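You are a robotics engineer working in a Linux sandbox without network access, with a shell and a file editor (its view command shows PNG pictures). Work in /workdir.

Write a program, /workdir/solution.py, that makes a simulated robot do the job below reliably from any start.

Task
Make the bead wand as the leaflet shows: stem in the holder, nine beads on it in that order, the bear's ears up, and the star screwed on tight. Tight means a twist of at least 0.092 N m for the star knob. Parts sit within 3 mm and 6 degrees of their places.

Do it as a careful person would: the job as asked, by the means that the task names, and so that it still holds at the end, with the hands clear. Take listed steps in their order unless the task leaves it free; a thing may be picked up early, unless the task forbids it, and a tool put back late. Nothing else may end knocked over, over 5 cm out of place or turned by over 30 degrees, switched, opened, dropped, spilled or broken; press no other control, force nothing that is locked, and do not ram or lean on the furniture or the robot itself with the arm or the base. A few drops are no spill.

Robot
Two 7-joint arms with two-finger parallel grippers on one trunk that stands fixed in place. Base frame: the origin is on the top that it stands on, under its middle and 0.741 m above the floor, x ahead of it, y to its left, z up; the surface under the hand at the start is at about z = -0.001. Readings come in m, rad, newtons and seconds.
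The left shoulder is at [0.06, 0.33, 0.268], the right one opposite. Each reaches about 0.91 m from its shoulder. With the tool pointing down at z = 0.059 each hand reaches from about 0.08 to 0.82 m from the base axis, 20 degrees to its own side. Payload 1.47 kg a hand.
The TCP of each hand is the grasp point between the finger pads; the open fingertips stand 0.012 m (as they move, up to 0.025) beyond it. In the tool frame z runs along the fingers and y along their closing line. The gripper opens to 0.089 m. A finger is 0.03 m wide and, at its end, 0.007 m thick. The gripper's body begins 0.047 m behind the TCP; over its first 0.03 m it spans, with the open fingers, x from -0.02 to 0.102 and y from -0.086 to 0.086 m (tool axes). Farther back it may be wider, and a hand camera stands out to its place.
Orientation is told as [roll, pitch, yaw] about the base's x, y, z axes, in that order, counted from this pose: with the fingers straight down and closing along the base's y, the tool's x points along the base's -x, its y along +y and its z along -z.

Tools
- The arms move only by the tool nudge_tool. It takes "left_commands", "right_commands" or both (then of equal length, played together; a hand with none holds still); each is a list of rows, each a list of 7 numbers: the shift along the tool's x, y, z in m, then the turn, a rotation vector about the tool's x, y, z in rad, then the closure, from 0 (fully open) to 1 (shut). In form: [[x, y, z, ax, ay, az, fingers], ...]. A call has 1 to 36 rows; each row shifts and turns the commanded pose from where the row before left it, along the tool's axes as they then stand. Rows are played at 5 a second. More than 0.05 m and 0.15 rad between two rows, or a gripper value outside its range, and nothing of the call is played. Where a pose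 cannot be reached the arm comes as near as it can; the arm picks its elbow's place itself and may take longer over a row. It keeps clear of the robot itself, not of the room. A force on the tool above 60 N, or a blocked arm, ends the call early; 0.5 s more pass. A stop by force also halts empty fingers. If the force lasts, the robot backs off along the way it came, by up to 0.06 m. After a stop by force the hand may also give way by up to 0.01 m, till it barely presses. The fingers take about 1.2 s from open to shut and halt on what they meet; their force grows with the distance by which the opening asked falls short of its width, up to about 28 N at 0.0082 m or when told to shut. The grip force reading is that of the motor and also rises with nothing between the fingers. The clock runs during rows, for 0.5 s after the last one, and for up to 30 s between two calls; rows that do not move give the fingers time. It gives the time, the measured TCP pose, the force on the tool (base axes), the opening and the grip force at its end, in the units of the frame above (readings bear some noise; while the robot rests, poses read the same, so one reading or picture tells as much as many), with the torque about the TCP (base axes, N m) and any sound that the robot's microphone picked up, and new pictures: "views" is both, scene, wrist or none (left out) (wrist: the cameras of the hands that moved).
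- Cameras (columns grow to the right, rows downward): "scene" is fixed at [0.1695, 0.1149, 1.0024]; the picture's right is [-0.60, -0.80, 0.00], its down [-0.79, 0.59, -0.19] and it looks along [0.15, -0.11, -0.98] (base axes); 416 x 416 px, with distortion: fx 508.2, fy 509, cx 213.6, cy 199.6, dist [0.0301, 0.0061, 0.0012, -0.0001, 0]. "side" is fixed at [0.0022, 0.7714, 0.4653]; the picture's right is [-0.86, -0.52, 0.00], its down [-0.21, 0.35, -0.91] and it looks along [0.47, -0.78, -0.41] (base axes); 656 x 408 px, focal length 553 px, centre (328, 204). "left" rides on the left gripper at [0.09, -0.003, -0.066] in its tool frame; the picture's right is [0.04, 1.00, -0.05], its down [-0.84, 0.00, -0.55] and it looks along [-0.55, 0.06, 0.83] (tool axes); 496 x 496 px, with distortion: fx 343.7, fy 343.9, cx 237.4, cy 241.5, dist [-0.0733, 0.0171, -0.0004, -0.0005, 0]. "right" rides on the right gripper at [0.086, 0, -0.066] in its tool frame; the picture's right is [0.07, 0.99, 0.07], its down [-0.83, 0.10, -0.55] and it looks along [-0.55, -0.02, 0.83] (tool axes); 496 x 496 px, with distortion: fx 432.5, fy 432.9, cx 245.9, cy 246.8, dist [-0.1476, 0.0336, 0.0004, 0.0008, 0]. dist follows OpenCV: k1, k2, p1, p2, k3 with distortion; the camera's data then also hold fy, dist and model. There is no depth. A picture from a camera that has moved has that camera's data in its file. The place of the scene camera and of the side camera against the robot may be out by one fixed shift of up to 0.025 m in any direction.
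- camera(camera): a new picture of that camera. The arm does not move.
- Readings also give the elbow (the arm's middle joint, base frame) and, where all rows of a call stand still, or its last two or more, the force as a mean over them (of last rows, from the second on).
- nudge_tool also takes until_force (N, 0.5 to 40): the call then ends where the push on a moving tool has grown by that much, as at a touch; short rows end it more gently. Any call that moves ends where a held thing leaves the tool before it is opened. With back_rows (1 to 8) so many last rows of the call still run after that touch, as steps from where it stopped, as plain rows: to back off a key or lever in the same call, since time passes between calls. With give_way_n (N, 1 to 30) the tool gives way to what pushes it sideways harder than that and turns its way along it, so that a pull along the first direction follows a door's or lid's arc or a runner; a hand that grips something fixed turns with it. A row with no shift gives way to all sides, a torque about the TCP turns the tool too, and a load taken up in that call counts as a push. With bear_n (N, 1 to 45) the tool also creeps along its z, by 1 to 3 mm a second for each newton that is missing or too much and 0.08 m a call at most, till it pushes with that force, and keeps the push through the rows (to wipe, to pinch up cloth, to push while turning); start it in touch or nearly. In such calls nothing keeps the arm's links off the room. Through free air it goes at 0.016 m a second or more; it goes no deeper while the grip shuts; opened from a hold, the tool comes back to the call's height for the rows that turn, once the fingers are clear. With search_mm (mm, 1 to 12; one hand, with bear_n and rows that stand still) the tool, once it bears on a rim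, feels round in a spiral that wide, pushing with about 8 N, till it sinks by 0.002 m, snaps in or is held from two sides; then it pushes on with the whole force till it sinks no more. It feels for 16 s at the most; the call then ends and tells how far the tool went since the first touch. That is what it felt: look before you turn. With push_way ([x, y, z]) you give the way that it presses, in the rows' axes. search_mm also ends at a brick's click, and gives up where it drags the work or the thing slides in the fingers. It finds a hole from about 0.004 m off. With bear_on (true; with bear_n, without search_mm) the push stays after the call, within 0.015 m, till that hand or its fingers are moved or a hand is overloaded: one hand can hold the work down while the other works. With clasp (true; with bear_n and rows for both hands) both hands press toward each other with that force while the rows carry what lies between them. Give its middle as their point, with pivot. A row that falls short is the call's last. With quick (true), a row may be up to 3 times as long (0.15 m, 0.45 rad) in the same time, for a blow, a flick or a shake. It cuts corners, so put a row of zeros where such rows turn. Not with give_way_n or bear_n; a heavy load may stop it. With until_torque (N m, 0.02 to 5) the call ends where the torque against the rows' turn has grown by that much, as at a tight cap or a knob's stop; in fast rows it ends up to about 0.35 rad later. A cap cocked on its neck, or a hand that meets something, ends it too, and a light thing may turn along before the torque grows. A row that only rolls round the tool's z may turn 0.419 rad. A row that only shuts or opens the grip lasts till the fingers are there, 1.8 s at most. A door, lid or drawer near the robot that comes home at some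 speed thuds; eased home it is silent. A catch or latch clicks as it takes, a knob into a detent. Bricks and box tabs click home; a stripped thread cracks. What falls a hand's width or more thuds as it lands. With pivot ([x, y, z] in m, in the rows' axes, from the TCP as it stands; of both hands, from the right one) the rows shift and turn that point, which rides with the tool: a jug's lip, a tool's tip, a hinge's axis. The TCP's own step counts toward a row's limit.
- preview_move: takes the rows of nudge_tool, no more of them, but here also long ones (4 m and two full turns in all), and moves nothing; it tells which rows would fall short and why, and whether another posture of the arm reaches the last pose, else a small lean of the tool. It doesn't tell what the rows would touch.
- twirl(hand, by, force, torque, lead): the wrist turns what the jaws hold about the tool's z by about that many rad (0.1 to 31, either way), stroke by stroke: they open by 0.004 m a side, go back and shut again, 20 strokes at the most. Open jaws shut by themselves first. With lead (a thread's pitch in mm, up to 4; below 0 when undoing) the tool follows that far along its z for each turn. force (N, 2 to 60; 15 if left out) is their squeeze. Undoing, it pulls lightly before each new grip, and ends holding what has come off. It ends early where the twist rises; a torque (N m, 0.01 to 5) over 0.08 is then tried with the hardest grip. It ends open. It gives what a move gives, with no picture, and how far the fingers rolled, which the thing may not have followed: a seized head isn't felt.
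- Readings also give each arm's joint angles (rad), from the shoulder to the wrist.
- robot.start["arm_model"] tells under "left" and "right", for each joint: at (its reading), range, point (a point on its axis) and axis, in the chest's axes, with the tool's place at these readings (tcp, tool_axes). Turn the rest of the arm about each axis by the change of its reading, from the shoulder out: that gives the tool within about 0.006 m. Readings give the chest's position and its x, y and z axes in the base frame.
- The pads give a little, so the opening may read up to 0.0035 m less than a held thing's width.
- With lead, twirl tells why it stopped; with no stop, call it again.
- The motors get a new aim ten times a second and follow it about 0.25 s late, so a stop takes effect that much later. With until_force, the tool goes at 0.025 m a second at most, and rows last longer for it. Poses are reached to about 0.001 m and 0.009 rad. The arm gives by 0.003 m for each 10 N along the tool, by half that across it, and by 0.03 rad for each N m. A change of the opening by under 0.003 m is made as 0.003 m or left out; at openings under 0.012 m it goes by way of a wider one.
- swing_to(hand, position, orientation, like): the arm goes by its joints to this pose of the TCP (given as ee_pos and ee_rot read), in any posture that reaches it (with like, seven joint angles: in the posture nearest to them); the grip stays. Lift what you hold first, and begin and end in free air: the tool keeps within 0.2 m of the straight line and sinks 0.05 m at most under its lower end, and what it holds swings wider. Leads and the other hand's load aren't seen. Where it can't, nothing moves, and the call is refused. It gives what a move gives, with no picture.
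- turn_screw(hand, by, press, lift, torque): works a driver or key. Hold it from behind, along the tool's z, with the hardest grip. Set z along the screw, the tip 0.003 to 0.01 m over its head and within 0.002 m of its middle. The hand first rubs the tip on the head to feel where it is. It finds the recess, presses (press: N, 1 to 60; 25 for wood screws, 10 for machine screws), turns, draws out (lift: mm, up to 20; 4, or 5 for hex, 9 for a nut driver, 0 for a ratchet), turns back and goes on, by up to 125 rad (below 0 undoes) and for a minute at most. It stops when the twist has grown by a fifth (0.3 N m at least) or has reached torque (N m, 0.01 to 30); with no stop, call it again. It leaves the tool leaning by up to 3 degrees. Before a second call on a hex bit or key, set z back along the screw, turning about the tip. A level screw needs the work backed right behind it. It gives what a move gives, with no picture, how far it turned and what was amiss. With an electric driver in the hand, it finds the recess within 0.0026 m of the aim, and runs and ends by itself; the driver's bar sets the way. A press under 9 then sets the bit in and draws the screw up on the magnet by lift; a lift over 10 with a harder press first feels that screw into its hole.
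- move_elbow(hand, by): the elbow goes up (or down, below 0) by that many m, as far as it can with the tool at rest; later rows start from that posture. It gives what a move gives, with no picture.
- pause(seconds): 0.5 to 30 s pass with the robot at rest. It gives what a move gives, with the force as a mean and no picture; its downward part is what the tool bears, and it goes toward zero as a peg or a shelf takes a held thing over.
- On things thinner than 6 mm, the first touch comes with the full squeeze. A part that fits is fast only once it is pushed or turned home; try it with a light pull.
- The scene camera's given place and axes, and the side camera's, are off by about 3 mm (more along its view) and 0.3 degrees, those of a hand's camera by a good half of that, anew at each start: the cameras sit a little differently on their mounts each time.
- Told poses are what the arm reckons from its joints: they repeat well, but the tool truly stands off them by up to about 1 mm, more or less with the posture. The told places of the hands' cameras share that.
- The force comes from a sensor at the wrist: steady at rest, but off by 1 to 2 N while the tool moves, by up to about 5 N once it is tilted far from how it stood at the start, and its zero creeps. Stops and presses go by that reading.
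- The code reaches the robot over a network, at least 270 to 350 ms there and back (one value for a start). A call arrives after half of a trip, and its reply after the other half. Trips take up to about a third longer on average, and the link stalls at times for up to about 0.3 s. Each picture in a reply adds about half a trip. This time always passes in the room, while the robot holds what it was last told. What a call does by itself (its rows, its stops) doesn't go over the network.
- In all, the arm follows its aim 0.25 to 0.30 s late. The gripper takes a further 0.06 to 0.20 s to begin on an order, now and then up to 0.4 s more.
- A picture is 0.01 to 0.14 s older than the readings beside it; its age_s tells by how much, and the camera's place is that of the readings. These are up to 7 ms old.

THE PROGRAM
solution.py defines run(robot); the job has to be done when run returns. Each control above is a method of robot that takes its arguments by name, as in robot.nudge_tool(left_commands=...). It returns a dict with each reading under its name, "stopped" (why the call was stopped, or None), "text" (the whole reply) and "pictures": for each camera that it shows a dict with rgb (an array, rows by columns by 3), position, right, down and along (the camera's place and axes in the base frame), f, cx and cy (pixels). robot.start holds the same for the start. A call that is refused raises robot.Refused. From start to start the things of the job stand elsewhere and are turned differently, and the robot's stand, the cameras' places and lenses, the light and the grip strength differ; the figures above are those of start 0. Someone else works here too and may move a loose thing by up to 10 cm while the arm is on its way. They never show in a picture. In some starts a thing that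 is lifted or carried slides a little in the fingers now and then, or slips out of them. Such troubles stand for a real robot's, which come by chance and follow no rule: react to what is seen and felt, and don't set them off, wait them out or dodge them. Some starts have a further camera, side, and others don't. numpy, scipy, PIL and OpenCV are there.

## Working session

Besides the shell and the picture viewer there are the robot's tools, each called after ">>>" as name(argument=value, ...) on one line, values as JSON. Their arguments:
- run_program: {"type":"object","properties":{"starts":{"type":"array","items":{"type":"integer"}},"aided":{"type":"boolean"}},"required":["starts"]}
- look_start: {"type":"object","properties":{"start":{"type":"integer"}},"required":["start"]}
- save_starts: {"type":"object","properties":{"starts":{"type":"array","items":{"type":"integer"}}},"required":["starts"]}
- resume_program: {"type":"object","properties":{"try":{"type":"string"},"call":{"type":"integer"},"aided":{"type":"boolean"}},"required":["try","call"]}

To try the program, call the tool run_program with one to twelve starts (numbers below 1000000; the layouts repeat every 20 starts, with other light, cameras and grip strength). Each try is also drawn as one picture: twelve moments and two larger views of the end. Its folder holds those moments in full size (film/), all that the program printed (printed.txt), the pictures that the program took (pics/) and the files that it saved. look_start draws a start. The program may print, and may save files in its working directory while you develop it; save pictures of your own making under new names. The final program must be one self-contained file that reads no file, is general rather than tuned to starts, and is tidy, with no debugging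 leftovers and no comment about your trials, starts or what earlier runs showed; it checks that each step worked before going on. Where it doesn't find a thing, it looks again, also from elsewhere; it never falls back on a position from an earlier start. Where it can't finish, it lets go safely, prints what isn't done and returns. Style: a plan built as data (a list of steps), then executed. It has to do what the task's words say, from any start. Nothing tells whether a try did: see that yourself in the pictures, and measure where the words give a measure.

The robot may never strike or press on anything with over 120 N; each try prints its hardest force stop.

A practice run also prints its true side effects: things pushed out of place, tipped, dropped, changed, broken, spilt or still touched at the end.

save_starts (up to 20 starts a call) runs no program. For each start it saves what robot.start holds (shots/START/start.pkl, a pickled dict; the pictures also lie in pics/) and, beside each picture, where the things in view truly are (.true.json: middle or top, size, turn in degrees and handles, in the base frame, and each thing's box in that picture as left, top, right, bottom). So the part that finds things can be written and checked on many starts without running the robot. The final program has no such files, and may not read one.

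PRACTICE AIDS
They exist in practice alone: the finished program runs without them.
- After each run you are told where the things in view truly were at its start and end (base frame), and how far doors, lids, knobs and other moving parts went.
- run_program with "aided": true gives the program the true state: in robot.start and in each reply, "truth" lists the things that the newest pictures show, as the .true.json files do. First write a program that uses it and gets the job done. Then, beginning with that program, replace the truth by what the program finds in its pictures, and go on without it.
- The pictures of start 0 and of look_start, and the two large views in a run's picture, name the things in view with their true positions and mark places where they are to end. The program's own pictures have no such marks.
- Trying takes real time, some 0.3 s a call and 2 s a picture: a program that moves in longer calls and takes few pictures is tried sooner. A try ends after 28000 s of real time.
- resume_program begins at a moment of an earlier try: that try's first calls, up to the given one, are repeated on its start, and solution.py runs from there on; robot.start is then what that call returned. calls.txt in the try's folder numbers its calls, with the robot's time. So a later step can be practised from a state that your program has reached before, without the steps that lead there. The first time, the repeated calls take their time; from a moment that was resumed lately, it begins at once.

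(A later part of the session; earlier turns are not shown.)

>>> run_program(starts=[0,5], aided=true)

```text
start 0: the program ran to its end; ended at 342 s after 179 calls; force stops 0; side effects: none; picture: runs/010_start0/film.png
truly, at the start (base frame, m): wand stem middle [0.48, 0.205, 0.016], turned -5.0 degrees; white ring bead middle [0.322, 0.332, 0.004], turned 7.0 degrees; purple round bead middle [0.332, 0.049, 0.006], turned -154.0 degrees; yellow cube bead middle [0.195, -0.117, 0.006], turned 55.0 degrees; pink round bead middle [0.349, 0.225, 0.006], turned 83.0 degrees; bear head bead middle [0.247, -0.003, 0.009], turned -62.0 degrees; green round bead middle [0.383, 0.135, 0.006], turned 154.0 degrees; blue cube bead middle [0.353, -0.028, 0.006], turned -56.0 degrees; pink round bead middle [0.48, -0.261, 0.006], turned 77.0 degrees; white ring bead middle [0.328, 0.15, 0.004], turned -42.0 degrees; star knob middle [0.43, -0.037, 0.005], turned 38.0 degrees; wand leaflet middle [0.629, 0.007, 0.134], turned -99.0 degrees; red cube bead middle [0.402, 0.246, 0.006], turned -98.0 degrees; orange round bead middle [0.258, -0.142, 0.006], turned -139.0 degrees; yellow lidded tub middle [0.595, -0.457, 0.031], turned -106.0 degrees
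truly, at the end (base frame, m): wand stem middle [0.369, 0.049, 0.111], turned -99.0 degrees; white ring bead middle [0.321, 0.331, 0.004], turned 7.0 degrees; purple round bead middle [0.332, 0.049, 0.006], turned -154.0 degrees; yellow cube bead middle [0.195, -0.117, 0.006], turned 55.0 degrees; pink round bead middle [0.349, 0.225, 0.006], turned 83.0 degrees; bear head bead middle [0.247, -0.003, 0.009], turned -62.0 degrees; green round bead middle [0.383, 0.135, 0.006], turned 154.0 degrees; blue cube bead middle [0.353, -0.028, 0.006], turned -56.0 degrees; pink round bead middle [0.48, -0.261, 0.006], turned 77.0 degrees; white ring bead middle [0.329, 0.146, 0.004], turned -44.0 degrees; star knob middle [0.43, -0.037, 0.005], turned 38.0 degrees; red cube bead middle [0.402, 0.246, 0.006], turned -98.0 degrees; orange round bead middle [0.258, -0.142, 0.006], turned -139.0 degrees
   !! posture differs [1.3516600960603051, -0.035577799892197975, -0.6188320025361764, 2.3337493132479468, 0.034608711326561854, 0.8633929320289007, 2.256744889016565] [1.15, -0.033, -0.417, 2.334, 0.044, 0.864, 2.251]
thread bead 1: no free way to the rod
thread bead 1: no free way to the rod
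thread bead 1: no free way to the rod
   !! posture differs [-0.20079450430233706, 0.008005006230831472, 0.26737839586284473, 2.6168404940626737, 0.8973285733995824, 1.0530379783822292, -2.5706841566656826] [0.595, 0.01, -0.529, 2.618, 0.909, 1.058, -2.578]
thread bead 1: no free way to the rod
   !! posture differs [-0.020174615959670763, 0.007753876150874722, 0.086741064671322, 2.6167696039398045, 0.8985561908534544, 1.0540257977729972, -2.5716113025833347] [0.576, 0.007, -0.511, 2.618, 0.904, 1.058, -2.576]
   !! posture differs [-0.10129718360167136, 0.013658686919133436, 0.1724699370977583, 2.6097539830497407, 0.8937088193427611, 1.055309111826229, -2.5707654018197776] [0.073, 0.016, 0.0, 2.608, 0.897, 1.058, -2.569]
thread bead 1: no free way to the rod
thread bead 1: no free way to the rod
Not done: thread bead 1; thread bead 2; thread bead 3; thread bead 4; thread bead 5; thread bead 6; thread bead 7; thread bead 8; thread bead 9; screw the star on tight; take the hands away

start 5: the program ran to its end; ended at 365 s after 192 calls; force stops 0; side effects: none; picture: runs/010_start5/film.png
truly, at the start (base frame, m): wand stem middle [0.396, 0.19, 0.01], turned 1.0 degrees; white ring bead middle [0.237, -0.076, -0.002], turned -81.0 degrees; purple round bead middle [0.246, 0.065, 0.0], turned -63.0 degrees; yellow cube bead middle [0.055, -0.132, 0.0], turned 102.0 degrees; pink round bead middle [0.432, 0.079, 0.0], turned 150.0 degrees; bear head bead middle [0.44, 0.178, 0.003], turned -77.0 degrees; green round bead middle [0.278, 0.193, 0.0], turned -89.0 degrees; blue cube bead middle [0.157, -0.012, 0.0], turned -118.0 degrees; pink round bead middle [0.398, -0.284, 0.0], turned 35.0 degrees; white ring bead middle [0.215,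 -0.356, -0.002], turned -81.0 degrees; star knob middle [0.357, -0.17, -0.001], turned -153.0 degrees; wand leaflet middle [0.55, 0.025, 0.116], turned -94.0 degrees; red cube bead middle [0.311, 0.224, 0.0], turned -135.0 degrees; orange round bead middle [0.216, -0.171, 0.0], turned -139.0 degrees; white lidded tub middle [0.643, 0.414, 0.022], turned -92.0 degrees; pink lidded tub middle [0.642, 0.509, 0.022], turned -92.0 degrees
truly, at the end (base frame, m): wand stem middle [0.299, 0.025, 0.105], turned -94.0 degrees; white ring bead middle [0.233, -0.077, -0.002], turned -68.0 degrees; purple round bead middle [0.246, 0.065, 0.0], turned -63.0 degrees; yellow cube bead middle [0.055, -0.132, 0.0], turned 102.0 degrees; pink round bead middle [0.432, 0.079, 0.0], turned 150.0 degrees; bear head bead middle [0.44, 0.178, 0.003], turned -77.0 degrees; green round bead middle [0.278, 0.193, 0.0], turned -89.0 degrees; blue cube bead middle [0.157, -0.012, 0.0], turned -118.0 degrees; pink round bead middle [0.398, -0.284, 0.0], turned 35.0 degrees; white ring bead middle [0.214, -0.357, -0.002], turned -81.0 degrees; star knob middle [0.357, -0.17, -0.001], turned -153.0 degrees; red cube bead middle [0.311, 0.224, 0.0], turned -135.0 degrees; orange round bead middle [0.216, -0.171, 0.0], turned -139.0 degrees
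thread bead 1: no free way to the rod
thread bead 1: no free way to the rod
thread bead 1: no free way to the rod
thread bead 1: no free way to the rod
thread bead 1: no free way to the rod
thread bead 1: no free way to the rod
Not done: thread bead 1; thread bead 2; thread bead 3; thread bead 4; thread bead 5; thread bead 6; thread bead 7; thread bead 8; thread bead 9; screw the star on tight; take the hands away
```

```bash
cd /workdir && wc -l src/*.py dev/*.py && cat src/10_base.py src/20_arm.py src/30_motion.py
```

```text
   126 src/10_base.py
   135 src/20_arm.py
   338 src/30_motion.py
   197 src/40_picture.py
   425 src/50_parts.py
   295 src/60_bench.py
   366 src/70_job.py
    52 src/80_plan.py
    12 dev/cal.py
    35 dev/cal2.py
    35 dev/common.py
    26 dev/ex1.py
    32 dev/ex2.py
    17 dev/ex3.py
    47 dev/ex4.py
    10 dev/ex5.py
    32 dev/ex6.py
    68 dev/ex7.py
    23 dev/ex8.py
    32 dev/hooks.py
    73 dev/lib0.py
    38 dev/main.py
    14 dev/mont.py
    15 dev/ov.py
    25 dev/sf.py
    16 dev/sh.py
    12 dev/sheet.py
    23 dev/t2.py
    17 dev/t3.py
    11 dev/t4.py
    22 dev/t5.py
    13 dev/t6.py
     9 dev/tv.py
  2591 total
"""Builds the bead wand: stem into the holder, beads in the leaflet's order, star screwed tight.

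Lengths are in metres, angles in radians, and places in the robot's base frame unless said otherwise.
"""
import copy
import itertools
from dataclasses import dataclass

import cv2
import numpy as np
from scipy import ndimage, optimize
from scipy.spatial.transform import Rotation

# ------------------------------------------------------------------------------------------------
# Geometry
# ------------------------------------------------------------------------------------------------

EX, EY, UP = np.eye(3)
FINGERS_DOWN = np.diag([-1.0, 1.0, -1.0])
HANDS = ("left", "right")
OTHER = {"left": "right", "right": "left"}


class Trouble(Exception):
    """A step, or one attempt at it, did not work."""


def norm(v):
    return np.linalg.norm(v, axis=-1)


def unit(v):
    v = np.asarray(v, float)
    return v / np.maximum(norm(v), 1e-12)[..., None]


def level(v):
    return np.asarray(v, float) * (1, 1, 0)


def heading(angle):
    return np.stack([np.cos(angle), np.sin(angle), np.zeros_like(angle, float)], -1)


def bearing(v):
    return float(np.arctan2(v[1], v[0]))


def wrap(angle, period=2 * np.pi):
    return (angle + period / 2) % period - period / 2


def turn(vector):
    return Rotation.from_rotvec(vector).as_matrix()


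def turn_vector(matrix):
    return Rotation.from_matrix(matrix).as_rotvec()


def turn_onto(first, second):
    """The shortest turn that takes one direction into another."""
    across = np.cross(first, second)
    return turn(unit(across + 1e-10 * EX) * np.arctan2(norm(across), first @ second))


def slanted(angle, slant):
    """The direction that leans from the vertical by `slant`, toward a bearing."""
    return UP * np.cos(slant) + heading(angle) * np.sin(slant)


def bearings(count):
    return np.arange(count) * 2 * np.pi / count


def attitude(yaw, lean=0.0):
    """Tool axes with a level closing line; a lean above 0 brings the camera over the fingertips."""
    return turn(UP * yaw) @ turn(EY * lean) @ FINGERS_DOWN


def ring(centre, axis, radius, count=48):
    """Points on a circle about an axis."""
    first = unit(np.cross(axis, EX if abs(axis[0]) < 0.8 else EY))
    angles = bearings(count)[:, None]
    return centre + radius * (np.cos(angles) * first + np.sin(angles) * np.cross(axis, first))


def meet(origins, directions):
    """The point nearest to several lines of sight, and its largest distance from any of them."""
    origins, directions = np.asarray(origins), np.asarray(directions)
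    across = np.eye(3) - directions[:, :, None] * directions[:, None, :]
    point = np.linalg.lstsq(across.sum(0), np.einsum("nij,nj->i", across, origins), rcond=None)[0]
    return point, norm(np.einsum("nij,nj->ni", across, point - origins)).max()


@dataclass
class Pose:
    """A place p and axes R (as columns)."""
    p: np.ndarray
    R: np.ndarray

    def __matmul__(self, other):
        return Pose(self.out(other.p), self.R @ other.R)

    def inverse(self):
        return Pose(-self.R.T @ self.p, self.R.T)

    def out(self, points):
        return np.asarray(points) @ self.R.T + self.p

    def into(self, points):
        return (np.asarray(points) - self.p) @ self.R

    def shifted(self, by):
        return Pose(self.p + by, self.R)

    def turned(self, vector, about):
        spin = turn(vector)
        return Pose(about + spin @ (self.p - about), spin @ self.R)


def pose_with(local, at, axes):
    """The pose with these axes whose own point `local` lies at `at`."""
    return Pose(np.asarray(at) - axes @ np.asarray(local), axes)


# ------------------------------------------------------------------------------------------------
# The robot's body
# ------------------------------------------------------------------------------------------------

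FULL_OPENING = 0.089
FINGER_HALF_WIDTH = 0.016
FINGER_CORNER = 0.0035
PALM = -0.047


def fingertip(opening):
    """How far the fingertips stand beyond the TCP; they swing on links as the jaws open."""
    return -0.0297 + np.sqrt(0.055 ** 2 - (opening / 2 - 0.009) ** 2)


def chain(start, end, radius, count):
    """Balls (x, y, z, radius) in a row."""
    return np.column_stack([np.linspace(start, end, count), np.broadcast_to(radius, count)])


def hand_balls(opening):
    """The gripper with its camera, without the fingers' blades, as balls in tool axes."""
    half, tip = opening / 2, fingertip(opening)
    balls = [chain((0.045, 0, -0.116), (0.078, 0, -0.092), 0.010, 3),
             chain((0.094, 0, -0.080), (0.094, 0, -0.080), 0.023, 1),
             chain((-0.043, 0, -0.092), (-0.043, 0, -0.110), 0.024, 2),
             chain((0, 0, -0.165), (0, 0.045, -0.165), (0.042, 0.013), 2),
             chain((0, -0.016, -0.130), (0, 0.016, -0.130), 0.039, 2),
             chain((0, -0.022, -0.100), (0, 0.022, -0.100), 0.035, 3),
             chain((0, -0.028, -0.069), (0, 0.028, -0.069), 0.029, 3)]
    for side in (-1, 1):
        knuckle = (0, side * (0.046 + 0.7 * half), -0.046 - 0.5 * half)
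        balls.append(chain(knuckle, (0, side * (half + 0.011), tip - 0.046), 0.015, 3))
    return np.vstack(balls)


def finger_balls(opening):
    """The fingers' blades as small balls in tool axes."""
    half, tip = opening / 2, fingertip(opening)
    edge = FINGER_HALF_WIDTH - FINGER_CORNER
    balls = []
    for side in (-1, 1):
        y = side * (half + FINGER_CORNER)
        balls.append(chain((-edge, y, tip - FINGER_CORNER), (edge, y, tip - FINGER_CORNER), FINGER_CORNER, 5))
        for back in (0.012, 0.022, 0.033):
            balls.append(chain((-edge, y, tip - back), (edge, y, tip - back), 0.004, 2))
            balls.append(chain((-0.003, side * (half + 0.006), tip - back),
                               (0.003, side * (half + 0.006), tip - back), 0.006, 2))
    return np.vstack(balls)


class Arm:
    """Kinematics and rough shape of one arm; every method takes many postures at once."""

    def __init__(self, model, chest):
        self.home = np.array(model["at"])
        self.limits = np.array(model["range"])
        self.points = chest.out(model["point"])
        self.axes = unit(model["axis"]) @ chest.R.T
        self.tool = chest @ Pose(np.array(model["tcp"]), turn(turn_vector(np.array(model["tool_axes"]).T)))
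        self.cross = np.array([np.cross(np.eye(3), axis) for axis in self.axes])
        self.shoulder = self.points[0]
        shoulder, _, top, elbow, wrist, _, flange = self.points
        side2, side4, side6 = self.axes[[1, 3, 5]] * np.sign(self.axes[0, 2])  # the arms mirror each other
        upper = unit(top - shoulder)
        fore = self.axes[4] * np.sign(self.axes[4] @ (wrist - elbow))
        back = -self.tool.R[:, 2]
        self.links = [
            chain(shoulder, shoulder + 0.06 * side2, 0.062, 2),
            np.vstack([chain(shoulder + 0.09 * side2, shoulder + 0.09 * side2 + 0.15 * upper, 0.052, 4),
                       chain(shoulder + 0.05 * side2 + 0.16 * upper, shoulder + 0.17 * upper, 0.054, 2)]),
            np.vstack([chain(shoulder + 0.23 * upper, elbow, 0.056, 3),
                       chain(elbow + 0.015 * side4, elbow - 0.05 * side4, 0.052, 2)]),
            np.vstack([chain(elbow - 0.09 * side4, wrist - 0.21 * fore - 0.085 * side4, 0.048, 4),
                       chain(wrist - 0.205 * fore - 0.04 * side4, wrist - 0.20 * fore, 0.05, 2)]),
            np.vstack([chain(wrist - 0.15 * fore, wrist - 0.05 * fore - 0.035 * side6, 0.045, 3),
                       chain(wrist - 0.05 * side6, wrist, 0.044, 2)]),
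            np.vstack([chain(wrist + 0.05 * side6, flange + 0.14 * back + 0.005 * side6, 0.045, 3),
                       chain(flange + 0.09 * back, flange + 0.045 * back, 0.043, 2)])]

    def frames(self, q):
        """Turn and shift of each link from where it is at home."""
        change = np.atleast_2d(q) - self.home
        spin, shift = np.broadcast_to(np.eye(3), (len(change), 3, 3)), np.zeros((len(change), 3))
        result = []
        for angle, cross, point in zip(change.T, self.cross, self.points):
            own = (np.eye(3) + np.sin(angle)[:, None, None] * cross
                   + (1 - np.cos(angle))[:, None, None] * (cross @ cross))
            anchor = spin @ point + shift
            spin = spin @ own
            shift = anchor - spin @ point
            result.append((spin, shift))
        return result

    def tool_at(self, frames):
        spin, shift = frames[-1]
        return spin @ self.tool.p + shift, spin @ self.tool.R

    def pose(self, q):
        place, axes = self.tool_at(self.frames(q))
        return Pose(place[0], axes[0])

    def solve(self, places, axes, seeds, rounds=40):
        """Postures near the seeds that put the tool at these poses, and which of them do."""
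        q = np.array(seeds, float)
        places, axes = np.broadcast_to(places, (len(q), 3)), np.broadcast_to(axes, (len(q), 3, 3))
        busy = np.arange(len(q))
        for _ in range(rounds):
            frames = self.frames(q[busy])
            place, has = self.tool_at(frames)
            miss = np.hstack([places[busy] - place, 0.3 * turn_vector(axes[busy] @ has.transpose(0, 2, 1))])
            columns = []
            for (spin, shift), axis, point in zip(frames, self.axes, self.points):
                columns.append(np.hstack([np.cross(spin @ axis, place - spin @ point - shift), 0.3 * spin @ axis]))
            off = norm(miss) > 1e-4
            busy, miss, jacobian = busy[off], miss[off], np.stack(columns, 1)[off]
            if not len(busy):
                break
            normal = jacobian.transpose(0, 2, 1) @ jacobian + 2e-4 * np.eye(6)
            step = (jacobian @ np.linalg.solve(normal, miss[..., None]))[..., 0]
            step *= np.minimum(1, 0.5 / np.abs(step).max(1, keepdims=True))
            q[busy] = np.clip(q[busy] + step, self.limits[:, 0] + 0.08, self.limits[:, 1] - 0.08)
        return q, ~np.isin(np.arange(len(q)), busy)

    def shape(self, q, *in_tool):
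        """Balls of the six links, then those given in tool axes: one array (posture, ball, 4) for each."""
        frames = self.frames(q)
        place, axes = self.tool_at(frames)
        placed = []
        for balls, (spin, shift) in zip([*self.links, *in_tool], frames[:6] + [(axes, place)] * len(in_tool)):
            centres = balls[:, :3] @ spin.transpose(0, 2, 1) + shift[:, None]
            placed.append(np.dstack([centres, np.broadcast_to(balls[:, 3], centres.shape[:2])]))
        return placed


# ------------------------------------------------------------------------------------------------
# Obstacles and motion
# ------------------------------------------------------------------------------------------------

JOINT_WEIGHTS = np.array([1.0, 1.2, 0.9, 1.0, 0.5, 0.6, 0.3])


@dataclass
class Solid:
    """A convex body bounded by planes."""
    normals: np.ndarray
    points: np.ndarray

    def distance(self, points):
        normals = unit(self.normals)
        return (points @ normals.T - (normals * self.points).sum(1)).max(-1)


@dataclass
class Capsule:
    start: np.ndarray
    end: np.ndarray
    radius: float

    def distance(self, points):
        along, offset = np.subtract(self.end, self.start), points - np.asarray(self.start)
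        share = np.clip(offset @ along / max(along @ along, 1e-12), 0, 1)
        return norm(offset - share[..., None] * along) - self.radius


@dataclass
class Post:
    """An upright cylinder, given by the middle of its top."""
    top: np.ndarray
    radius: float

    def distance(self, points):
        out, above = norm(level(points - self.top)) - self.radius, points[..., 2] - self.top[2]
        return np.hypot(np.maximum(out, 0), np.maximum(above, 0)) + np.minimum(np.maximum(out, above), 0)


def box(frame, low, high):
    return Solid(np.vstack([-frame.R.T, frame.R.T]), frame.out([low] * 3 + [high] * 3))


def gaps(first, second):
    """The least distance between two sets of balls, for each posture."""
    a, b = first[..., :3], second[..., :3]
    square = (a * a).sum(-1)[..., None] + (b * b).sum(-1)[:, None] - 2 * a @ b.transpose(0, 2, 1)
    return (np.sqrt(np.maximum(square, 0)) - first[:, :, None, 3] - second[:, None, :, 3]).min((1, 2))


class Room:
    """What the arms have to keep clear of: the table, large things, and small things by name."""

    def __init__(self, shoulders):
        self.table = 0.0
        self.large = {}
        self.small = {}
        self.trunk = [Capsule((0, 0, 0.12), (-0.16, 0, 0.74), 0.025), Post(UP * 0.11, 0.055),
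                      Capsule((-0.07, 0, 0.11), (0.065, 0, 0.11), 0.032),
                      Capsule((-0.16, 0, 0.78), (-0.08, 0, 0.92), 0.09)]
        self.columns = [Capsule(level(at), at, 0.05) for at in shoulders]
        self.columns += [Post(level(at) + UP * 0.025, 0.066) for at in shoulders]

    @staticmethod
    def gap(balls, things):
        result = np.full(len(balls), 1.0)
        for thing in things:
            result = np.minimum(result, (thing.distance(balls[..., :3]) - balls[..., 3]).min(1))
        return result

    def height(self, balls):
        return (balls[..., 2] - balls[..., 3]).min(1) - self.table

    def things(self, but=()):
        return [*self.large.values(), *self.trunk, *self.columns,
                *(thing for name, thing in self.small.items() if name not in but)]

    def hand_slack(self, hand, fingers, working_on):
        """Room to spare round a hand. At work on some things, its fingers may come close to all others."""
        if working_on is None:
            balls = np.hstack([hand, fingers])
            return np.minimum(self.gap(balls, self.things()), self.height(balls)) - 0.014
        return np.min([self.gap(hand, self.things()) - 0.006, self.height(hand) - 0.006,
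                       4 * (self.gap(fingers, self.things(working_on)) - 0.001)], 0)


@dataclass
class Way:
    """One way for a hand to do something: its poses in turn, of which the first lies in free air."""
    hand: str
    poses: list
    opening: float
    cost: float = 0.0
    note: object = None
    posture: np.ndarray = None


class Body:
    """The robot: its readings, and moves that keep clear of the room. One arm rests while the other works."""

    def __init__(self, robot):
        self.robot = robot
        self.reading = dict(robot.start)
        chest = Pose(np.array(self.reading["chest position"]), np.array(self.reading["chest axes"]).T)
        self.arms = {hand: Arm(self.reading["arm_model"][hand], chest) for hand in HANDS}
        self.room = Room([arm.shoulder for arm in self.arms.values()])
        self.aim = {hand: self.pose(hand) for hand in HANDS}
        self.closure = {hand: 0.0 for hand in HANDS}
        self.load = {hand: np.zeros((0, 4)) for hand in HANDS}
        self.rest = {hand: self.posture(hand) for hand in HANDS}
        self.chance = np.random.default_rng(0)

    def pose(self, hand):
        axes = Rotation.from_euler("xyz", self.reading[hand + "_ee_rot"]).as_matrix() @ FINGERS_DOWN
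        return Pose(np.array(self.reading[hand + "_ee_pos"]), axes)

    def posture(self, hand):
        return np.array(self.reading[hand + "_joint angles"])

    def opening(self, hand):
        return float(np.clip(self.reading[hand + "_opening"], 0, FULL_OPENING))

    def shape(self, hand, postures, opening):
        return self.arms[hand].shape(postures, hand_balls(opening), self.tips(hand, opening))

    def arm_slack(self, hand, postures, opening, other_posture):
        """Room to spare round the arm's links, and between the hand and the robot's own parts."""
        *links, palm, fingers = self.shape(hand, postures, opening)
        idle = np.hstack(self.shape(OTHER[hand], other_posture, self.opening(OTHER[hand])))
        moving, outer, gripper = np.hstack(links[1:]), np.hstack(links[3:]), np.hstack([palm, fingers[:, ::3]])
        room = self.room
        return np.min([room.gap(moving, room.large.values()) - 0.025,
                       room.gap(moving, room.trunk) - 0.02,
                       room.gap(outer, [*room.small.values(), *room.columns]) - 0.012,
                       room.height(moving) - 0.02,
                       gaps(np.hstack([moving, gripper]), idle) - 0.03,
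                       gaps(np.hstack([*links[4:], gripper]), np.hstack(links[:2])) - 0.012,
                       gaps(gripper, np.hstack(links[2:5])) - 0.012], 0)

    def tips(self, hand, opening):
        return np.vstack([self.load[hand], finger_balls(opening)])

    def slack(self, hand, postures):
        """Room to spare for the whole arm on its way through free air."""
        opening = self.opening(hand)
        *_, palm, fingers = self.shape(hand, postures, opening)
        return np.minimum(self.arm_slack(hand, postures, opening, self.posture(OTHER[hand])),
                          self.room.hand_slack(palm, fingers, None))

    def seeds(self, hand, places, axes):
        """A likely posture for each pose, from which to look for the true one."""
        arm, count = self.arms[hand], len(places)
        wrist = places - 0.25 * axes[:, :, 2] - arm.shoulder
        toward = np.arctan2(wrist[:, 1], wrist[:, 0]) * arm.axes[0, 2]
        swivel = self.chance.normal(0, 0.6, count)
        q = np.column_stack([toward - swivel, np.zeros(count), swivel, np.full(count, 2.1),
                             self.chance.normal(0, 0.9, count), np.full(count, 1.0), np.zeros(count)])
        has = arm.tool_at(arm.frames(q))[1]
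        roll = turn_vector(has.transpose(0, 2, 1) @ axes)[:, 2] * np.sign(arm.axes[6] @ arm.tool.R[:, 2])
        q[:, 6] = wrap(roll + self.chance.normal(0, 0.5, count))
        return q

    def weigh(self, ways, working_on=None, tries=12):
        """Those ways that an arm can go, each with its best posture, the best first."""
        good = []
        for hand in HANDS:
            own = [way for way in ways if way.hand == hand]
            for way in own:
                way.cost += self.hand_cost(way, working_on)
            own = sorted((way for way in own if np.isfinite(way.cost)), key=lambda way: way.cost)
            for first in range(0, len(own), 24):
                if len(good) >= 4 and own[first].cost > min(way.cost for way in good):
                    break
                good += self.with_postures(hand, own[first:first + 24], tries)
        return sorted(good, key=lambda way: way.cost)

    def hand_cost(self, way, working_on):
        def placed(balls, poses):
            return np.array([np.column_stack([pose.out(balls[:, :3]), balls[:, 3]]) for pose in poses])

        palm = placed(hand_balls(way.opening), way.poses)
        spare = self.room.hand_slack(palm[:1], placed(self.tips(way.hand, way.opening), way.poses[:1]), None)[0]
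        if spare < 0:
            return np.inf
        spare = self.room.hand_slack(palm, placed(finger_balls(way.opening), way.poses), working_on).min()
        return np.inf if spare < 0 else 3 * max(0.0, 1 - spare / 0.015)

    def with_postures(self, hand, ways, tries):
        arm, now = self.arms[hand], self.posture(hand)
        owner = np.repeat(np.arange(len(ways)), tries)
        places = np.array([[pose.p for pose in way.poses] for way in ways])
        axes = np.array([[pose.R for pose in way.poses] for way in ways])
        q = self.seeds(hand, places[owner, 0], axes[owner, 0])
        q[::tries] = now
        first, strain = None, np.zeros(len(q))
        for step in range(places.shape[1]):
            before = q
            q, kept = arm.solve(places[owner, step], axes[owner, step], q)
            first = q if step == 0 else first
            if step:
                kept &= np.abs(q - before)[:, :6].max(1) < 1.0
            if not kept.any():
                return []
            spare = np.full(len(q), -1.0)
            spare[kept] = self.arm_slack(hand, q[kept], ways[0].opening, self.rest[OTHER[hand]])
            to_limit = np.minimum(q - arm.limits[:, 0], arm.limits[:, 1] - q).min(1)
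            strain = np.maximum(strain, 2 * np.maximum(0, 1 - spare / 0.025) + 2 * np.maximum(0, 1 - to_limit / 0.35)
                                + np.maximum(0, 1 - np.abs(q[:, 5]) / 0.3) + 3 * np.maximum(0, 0.9 - q[:, 3])
                                + np.maximum(0, np.abs(q[:, 2]) - 1.0) + np.maximum(0, -0.9 - q[:, 1]))
            q, first, strain, owner = (values[spare >= 0] for values in (q, first, strain, owner))
            if not len(q):
                return []
        cost = strain + 0.25 * norm((first - now) * JOINT_WEIGHTS)
        result = []
        for index in np.unique(owner):
            best = np.argmin(np.where(owner == index, cost, np.inf))
            ways[index].cost += cost[best]
            ways[index].posture = first[best]
            result.append(ways[index])
        return result

    def route(self, hand, goal):
        """Postures that lead to the goal with nothing in the way, or None."""
        arm, start = self.arms[hand], self.posture(hand)
        least = min(0.0, *self.slack(hand, [start, goal])) - 0.002

        def free(a, b):
            return self.slack(hand, np.linspace(a, b, int(norm((b - a) * JOINT_WEIGHTS) / 0.025) + 2)).min() >= least

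        if free(start, goal):
            return [goal]
        for spread in (0.25, 0.5, 0.9):
            nodes = start + (goal - start) * np.clip(self.chance.uniform(-0.3, 1.3, (300, 1)), 0, 1)
            nodes = np.clip(nodes + self.chance.normal(0, spread, nodes.shape) * self.chance.uniform(0.3, 1, (300, 1)),
                            arm.limits[:, 0] + 0.15, arm.limits[:, 1] - 0.15)
            nodes = np.vstack([start, nodes[self.slack(hand, nodes) > 0.01][:90], goal])
            length = norm((nodes[:, None] - nodes) * JOINT_WEIGHTS) + 0.3
            came, gone = {0: None}, {0: 0.0}
            for _ in range(250):
                reached = list(gone)
                score = np.array([gone[i] for i in reached])[:, None] + length[reached] + 1.3 * length[:, -1]
                score[:, reached] = np.inf
                row, to = np.unravel_index(np.argmin(score), score.shape)
                at = reached[row]
                if not free(nodes[at], nodes[to]):
                    length[at, to] += 3.0
                    continue
                came[to], gone[to] = at, gone[at] + length[at, to]
                if to == len(nodes) - 1:
                    path = []
                    while to:
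                        path, to = [nodes[to], *path], came[to]
                    return path
        return None

    def swing(self, hand, goal, splits=3):
        """Goes straight to a posture, in shorter legs where the tool would stray too far for one."""
        arm, start = self.arms[hand], self.posture(hand)
        track = arm.tool_at(arm.frames(np.linspace(start, goal, 15)))[0]
        strays = (norm(track - np.linspace(track[0], track[-1], 15)).max() > 0.15
                  or track[:, 2].min() < min(track[0, 2], track[-1, 2]) - 0.035)
        if not (strays and splits):
            pose = arm.pose(goal)
            angles = Rotation.from_matrix(pose.R @ FINGERS_DOWN).as_euler("xyz")
            try:
                self.reading.update(self.robot.swing_to(hand=hand, position=pose.p.tolist(),
                                                        orientation=angles.tolist(), like=goal.tolist()))
                self.aim[hand] = self.pose(hand) if self.reading["stopped"] else pose
                return self.went_through()
            except self.robot.Refused:
                if not splits:
                    return False
        return self.swing(hand, (start + goal) / 2, splits - 1) and self.swing(hand, goal, splits - 1)

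    def went_through(self):
        if self.reading["stopped"]:
            raise Trouble(self.reading["stopped"])
        return True

    def travel(self, hand, goal):
        path = self.route(hand, goal)
        return bool(path) and all(self.swing(hand, posture) for posture in path)

    def choose_rests(self):
        for hand, arm in self.arms.items():
            places = [arm.shoulder + (ahead, 0, up) for ahead in (0.2, 0.26) for up in (0.08, 0.14)]
            ways = [Way(hand, [Pose(place, attitude(0))], FULL_OPENING, 10 * place[0]) for place in places]
            self.rest[hand] = next((way.posture for way in self.weigh(ways, tries=24)), self.rest[hand])

    def park(self, hand):
        if np.abs(self.posture(hand) - self.rest[hand]).max() > 0.1 and not self.travel(hand, self.rest[hand]):
            raise Trouble(f"no free way for the {hand} arm to its resting place")

    def begin(self, ways, what, working_on=None, suits=None):
        """Picks the best of the ways that suit, and brings its hand to that way's first pose."""
        for way in itertools.islice(filter(suits, self.weigh(ways, working_on)), 6):
            self.park(OTHER[way.hand])
            if not len(self.load[way.hand]) and abs(way.opening - self.opening(way.hand)) > 0.002:
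                self.grip(way.hand, way.opening)
            if self.travel(way.hand, way.posture):
                return way
        raise Trouble(f"no free way to {what}")

    def play(self, hand, rows, **options):
        rows = [[*map(float, row), self.closure[hand]] for row in rows]
        self.reading.update(self.robot.nudge_tool(**{hand + "_commands": rows}, **options))
        for row in rows:
            self.aim[hand] = self.aim[hand] @ Pose(np.array(row[:3]), turn(row[3:6]))
        if self.reading["stopped"] or "bear_n" in options:
            self.aim[hand] = self.pose(hand)
        return self.reading["stopped"]

    def glide(self, hand, goal, step=0.02, spin=0.1, **options):
        """Moves the tool along a straight line; tells why it stopped early, if it did."""
        start = self.aim[hand]
        change = start.inverse() @ goal
        angle = turn_vector(change.R)
        count = int(max(norm(change.p) / step, norm(angle) / spin)) + 1
        rows = [[*(turn(-angle * i / count) @ change.p / count), *(angle / count)] for i in range(count)]
        for first in range(0, count, 36):
            if self.play(hand, rows[first:first + 36], **options):
                break
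        return self.reading["stopped"]

    def move(self, hand, goal, step=0.02):
        self.glide(hand, goal, step)
        self.went_through()
        if norm(self.pose(hand).p - goal.p) > 0.005:
            self.glide(hand, self.pose(hand))
            raise Trouble("the arm fell short of its aim")

    def grip(self, hand, opening):
        self.closure[hand] = float(np.clip(1 - opening / FULL_OPENING, 0, 1))
        self.play(hand, [np.zeros(6)])
```

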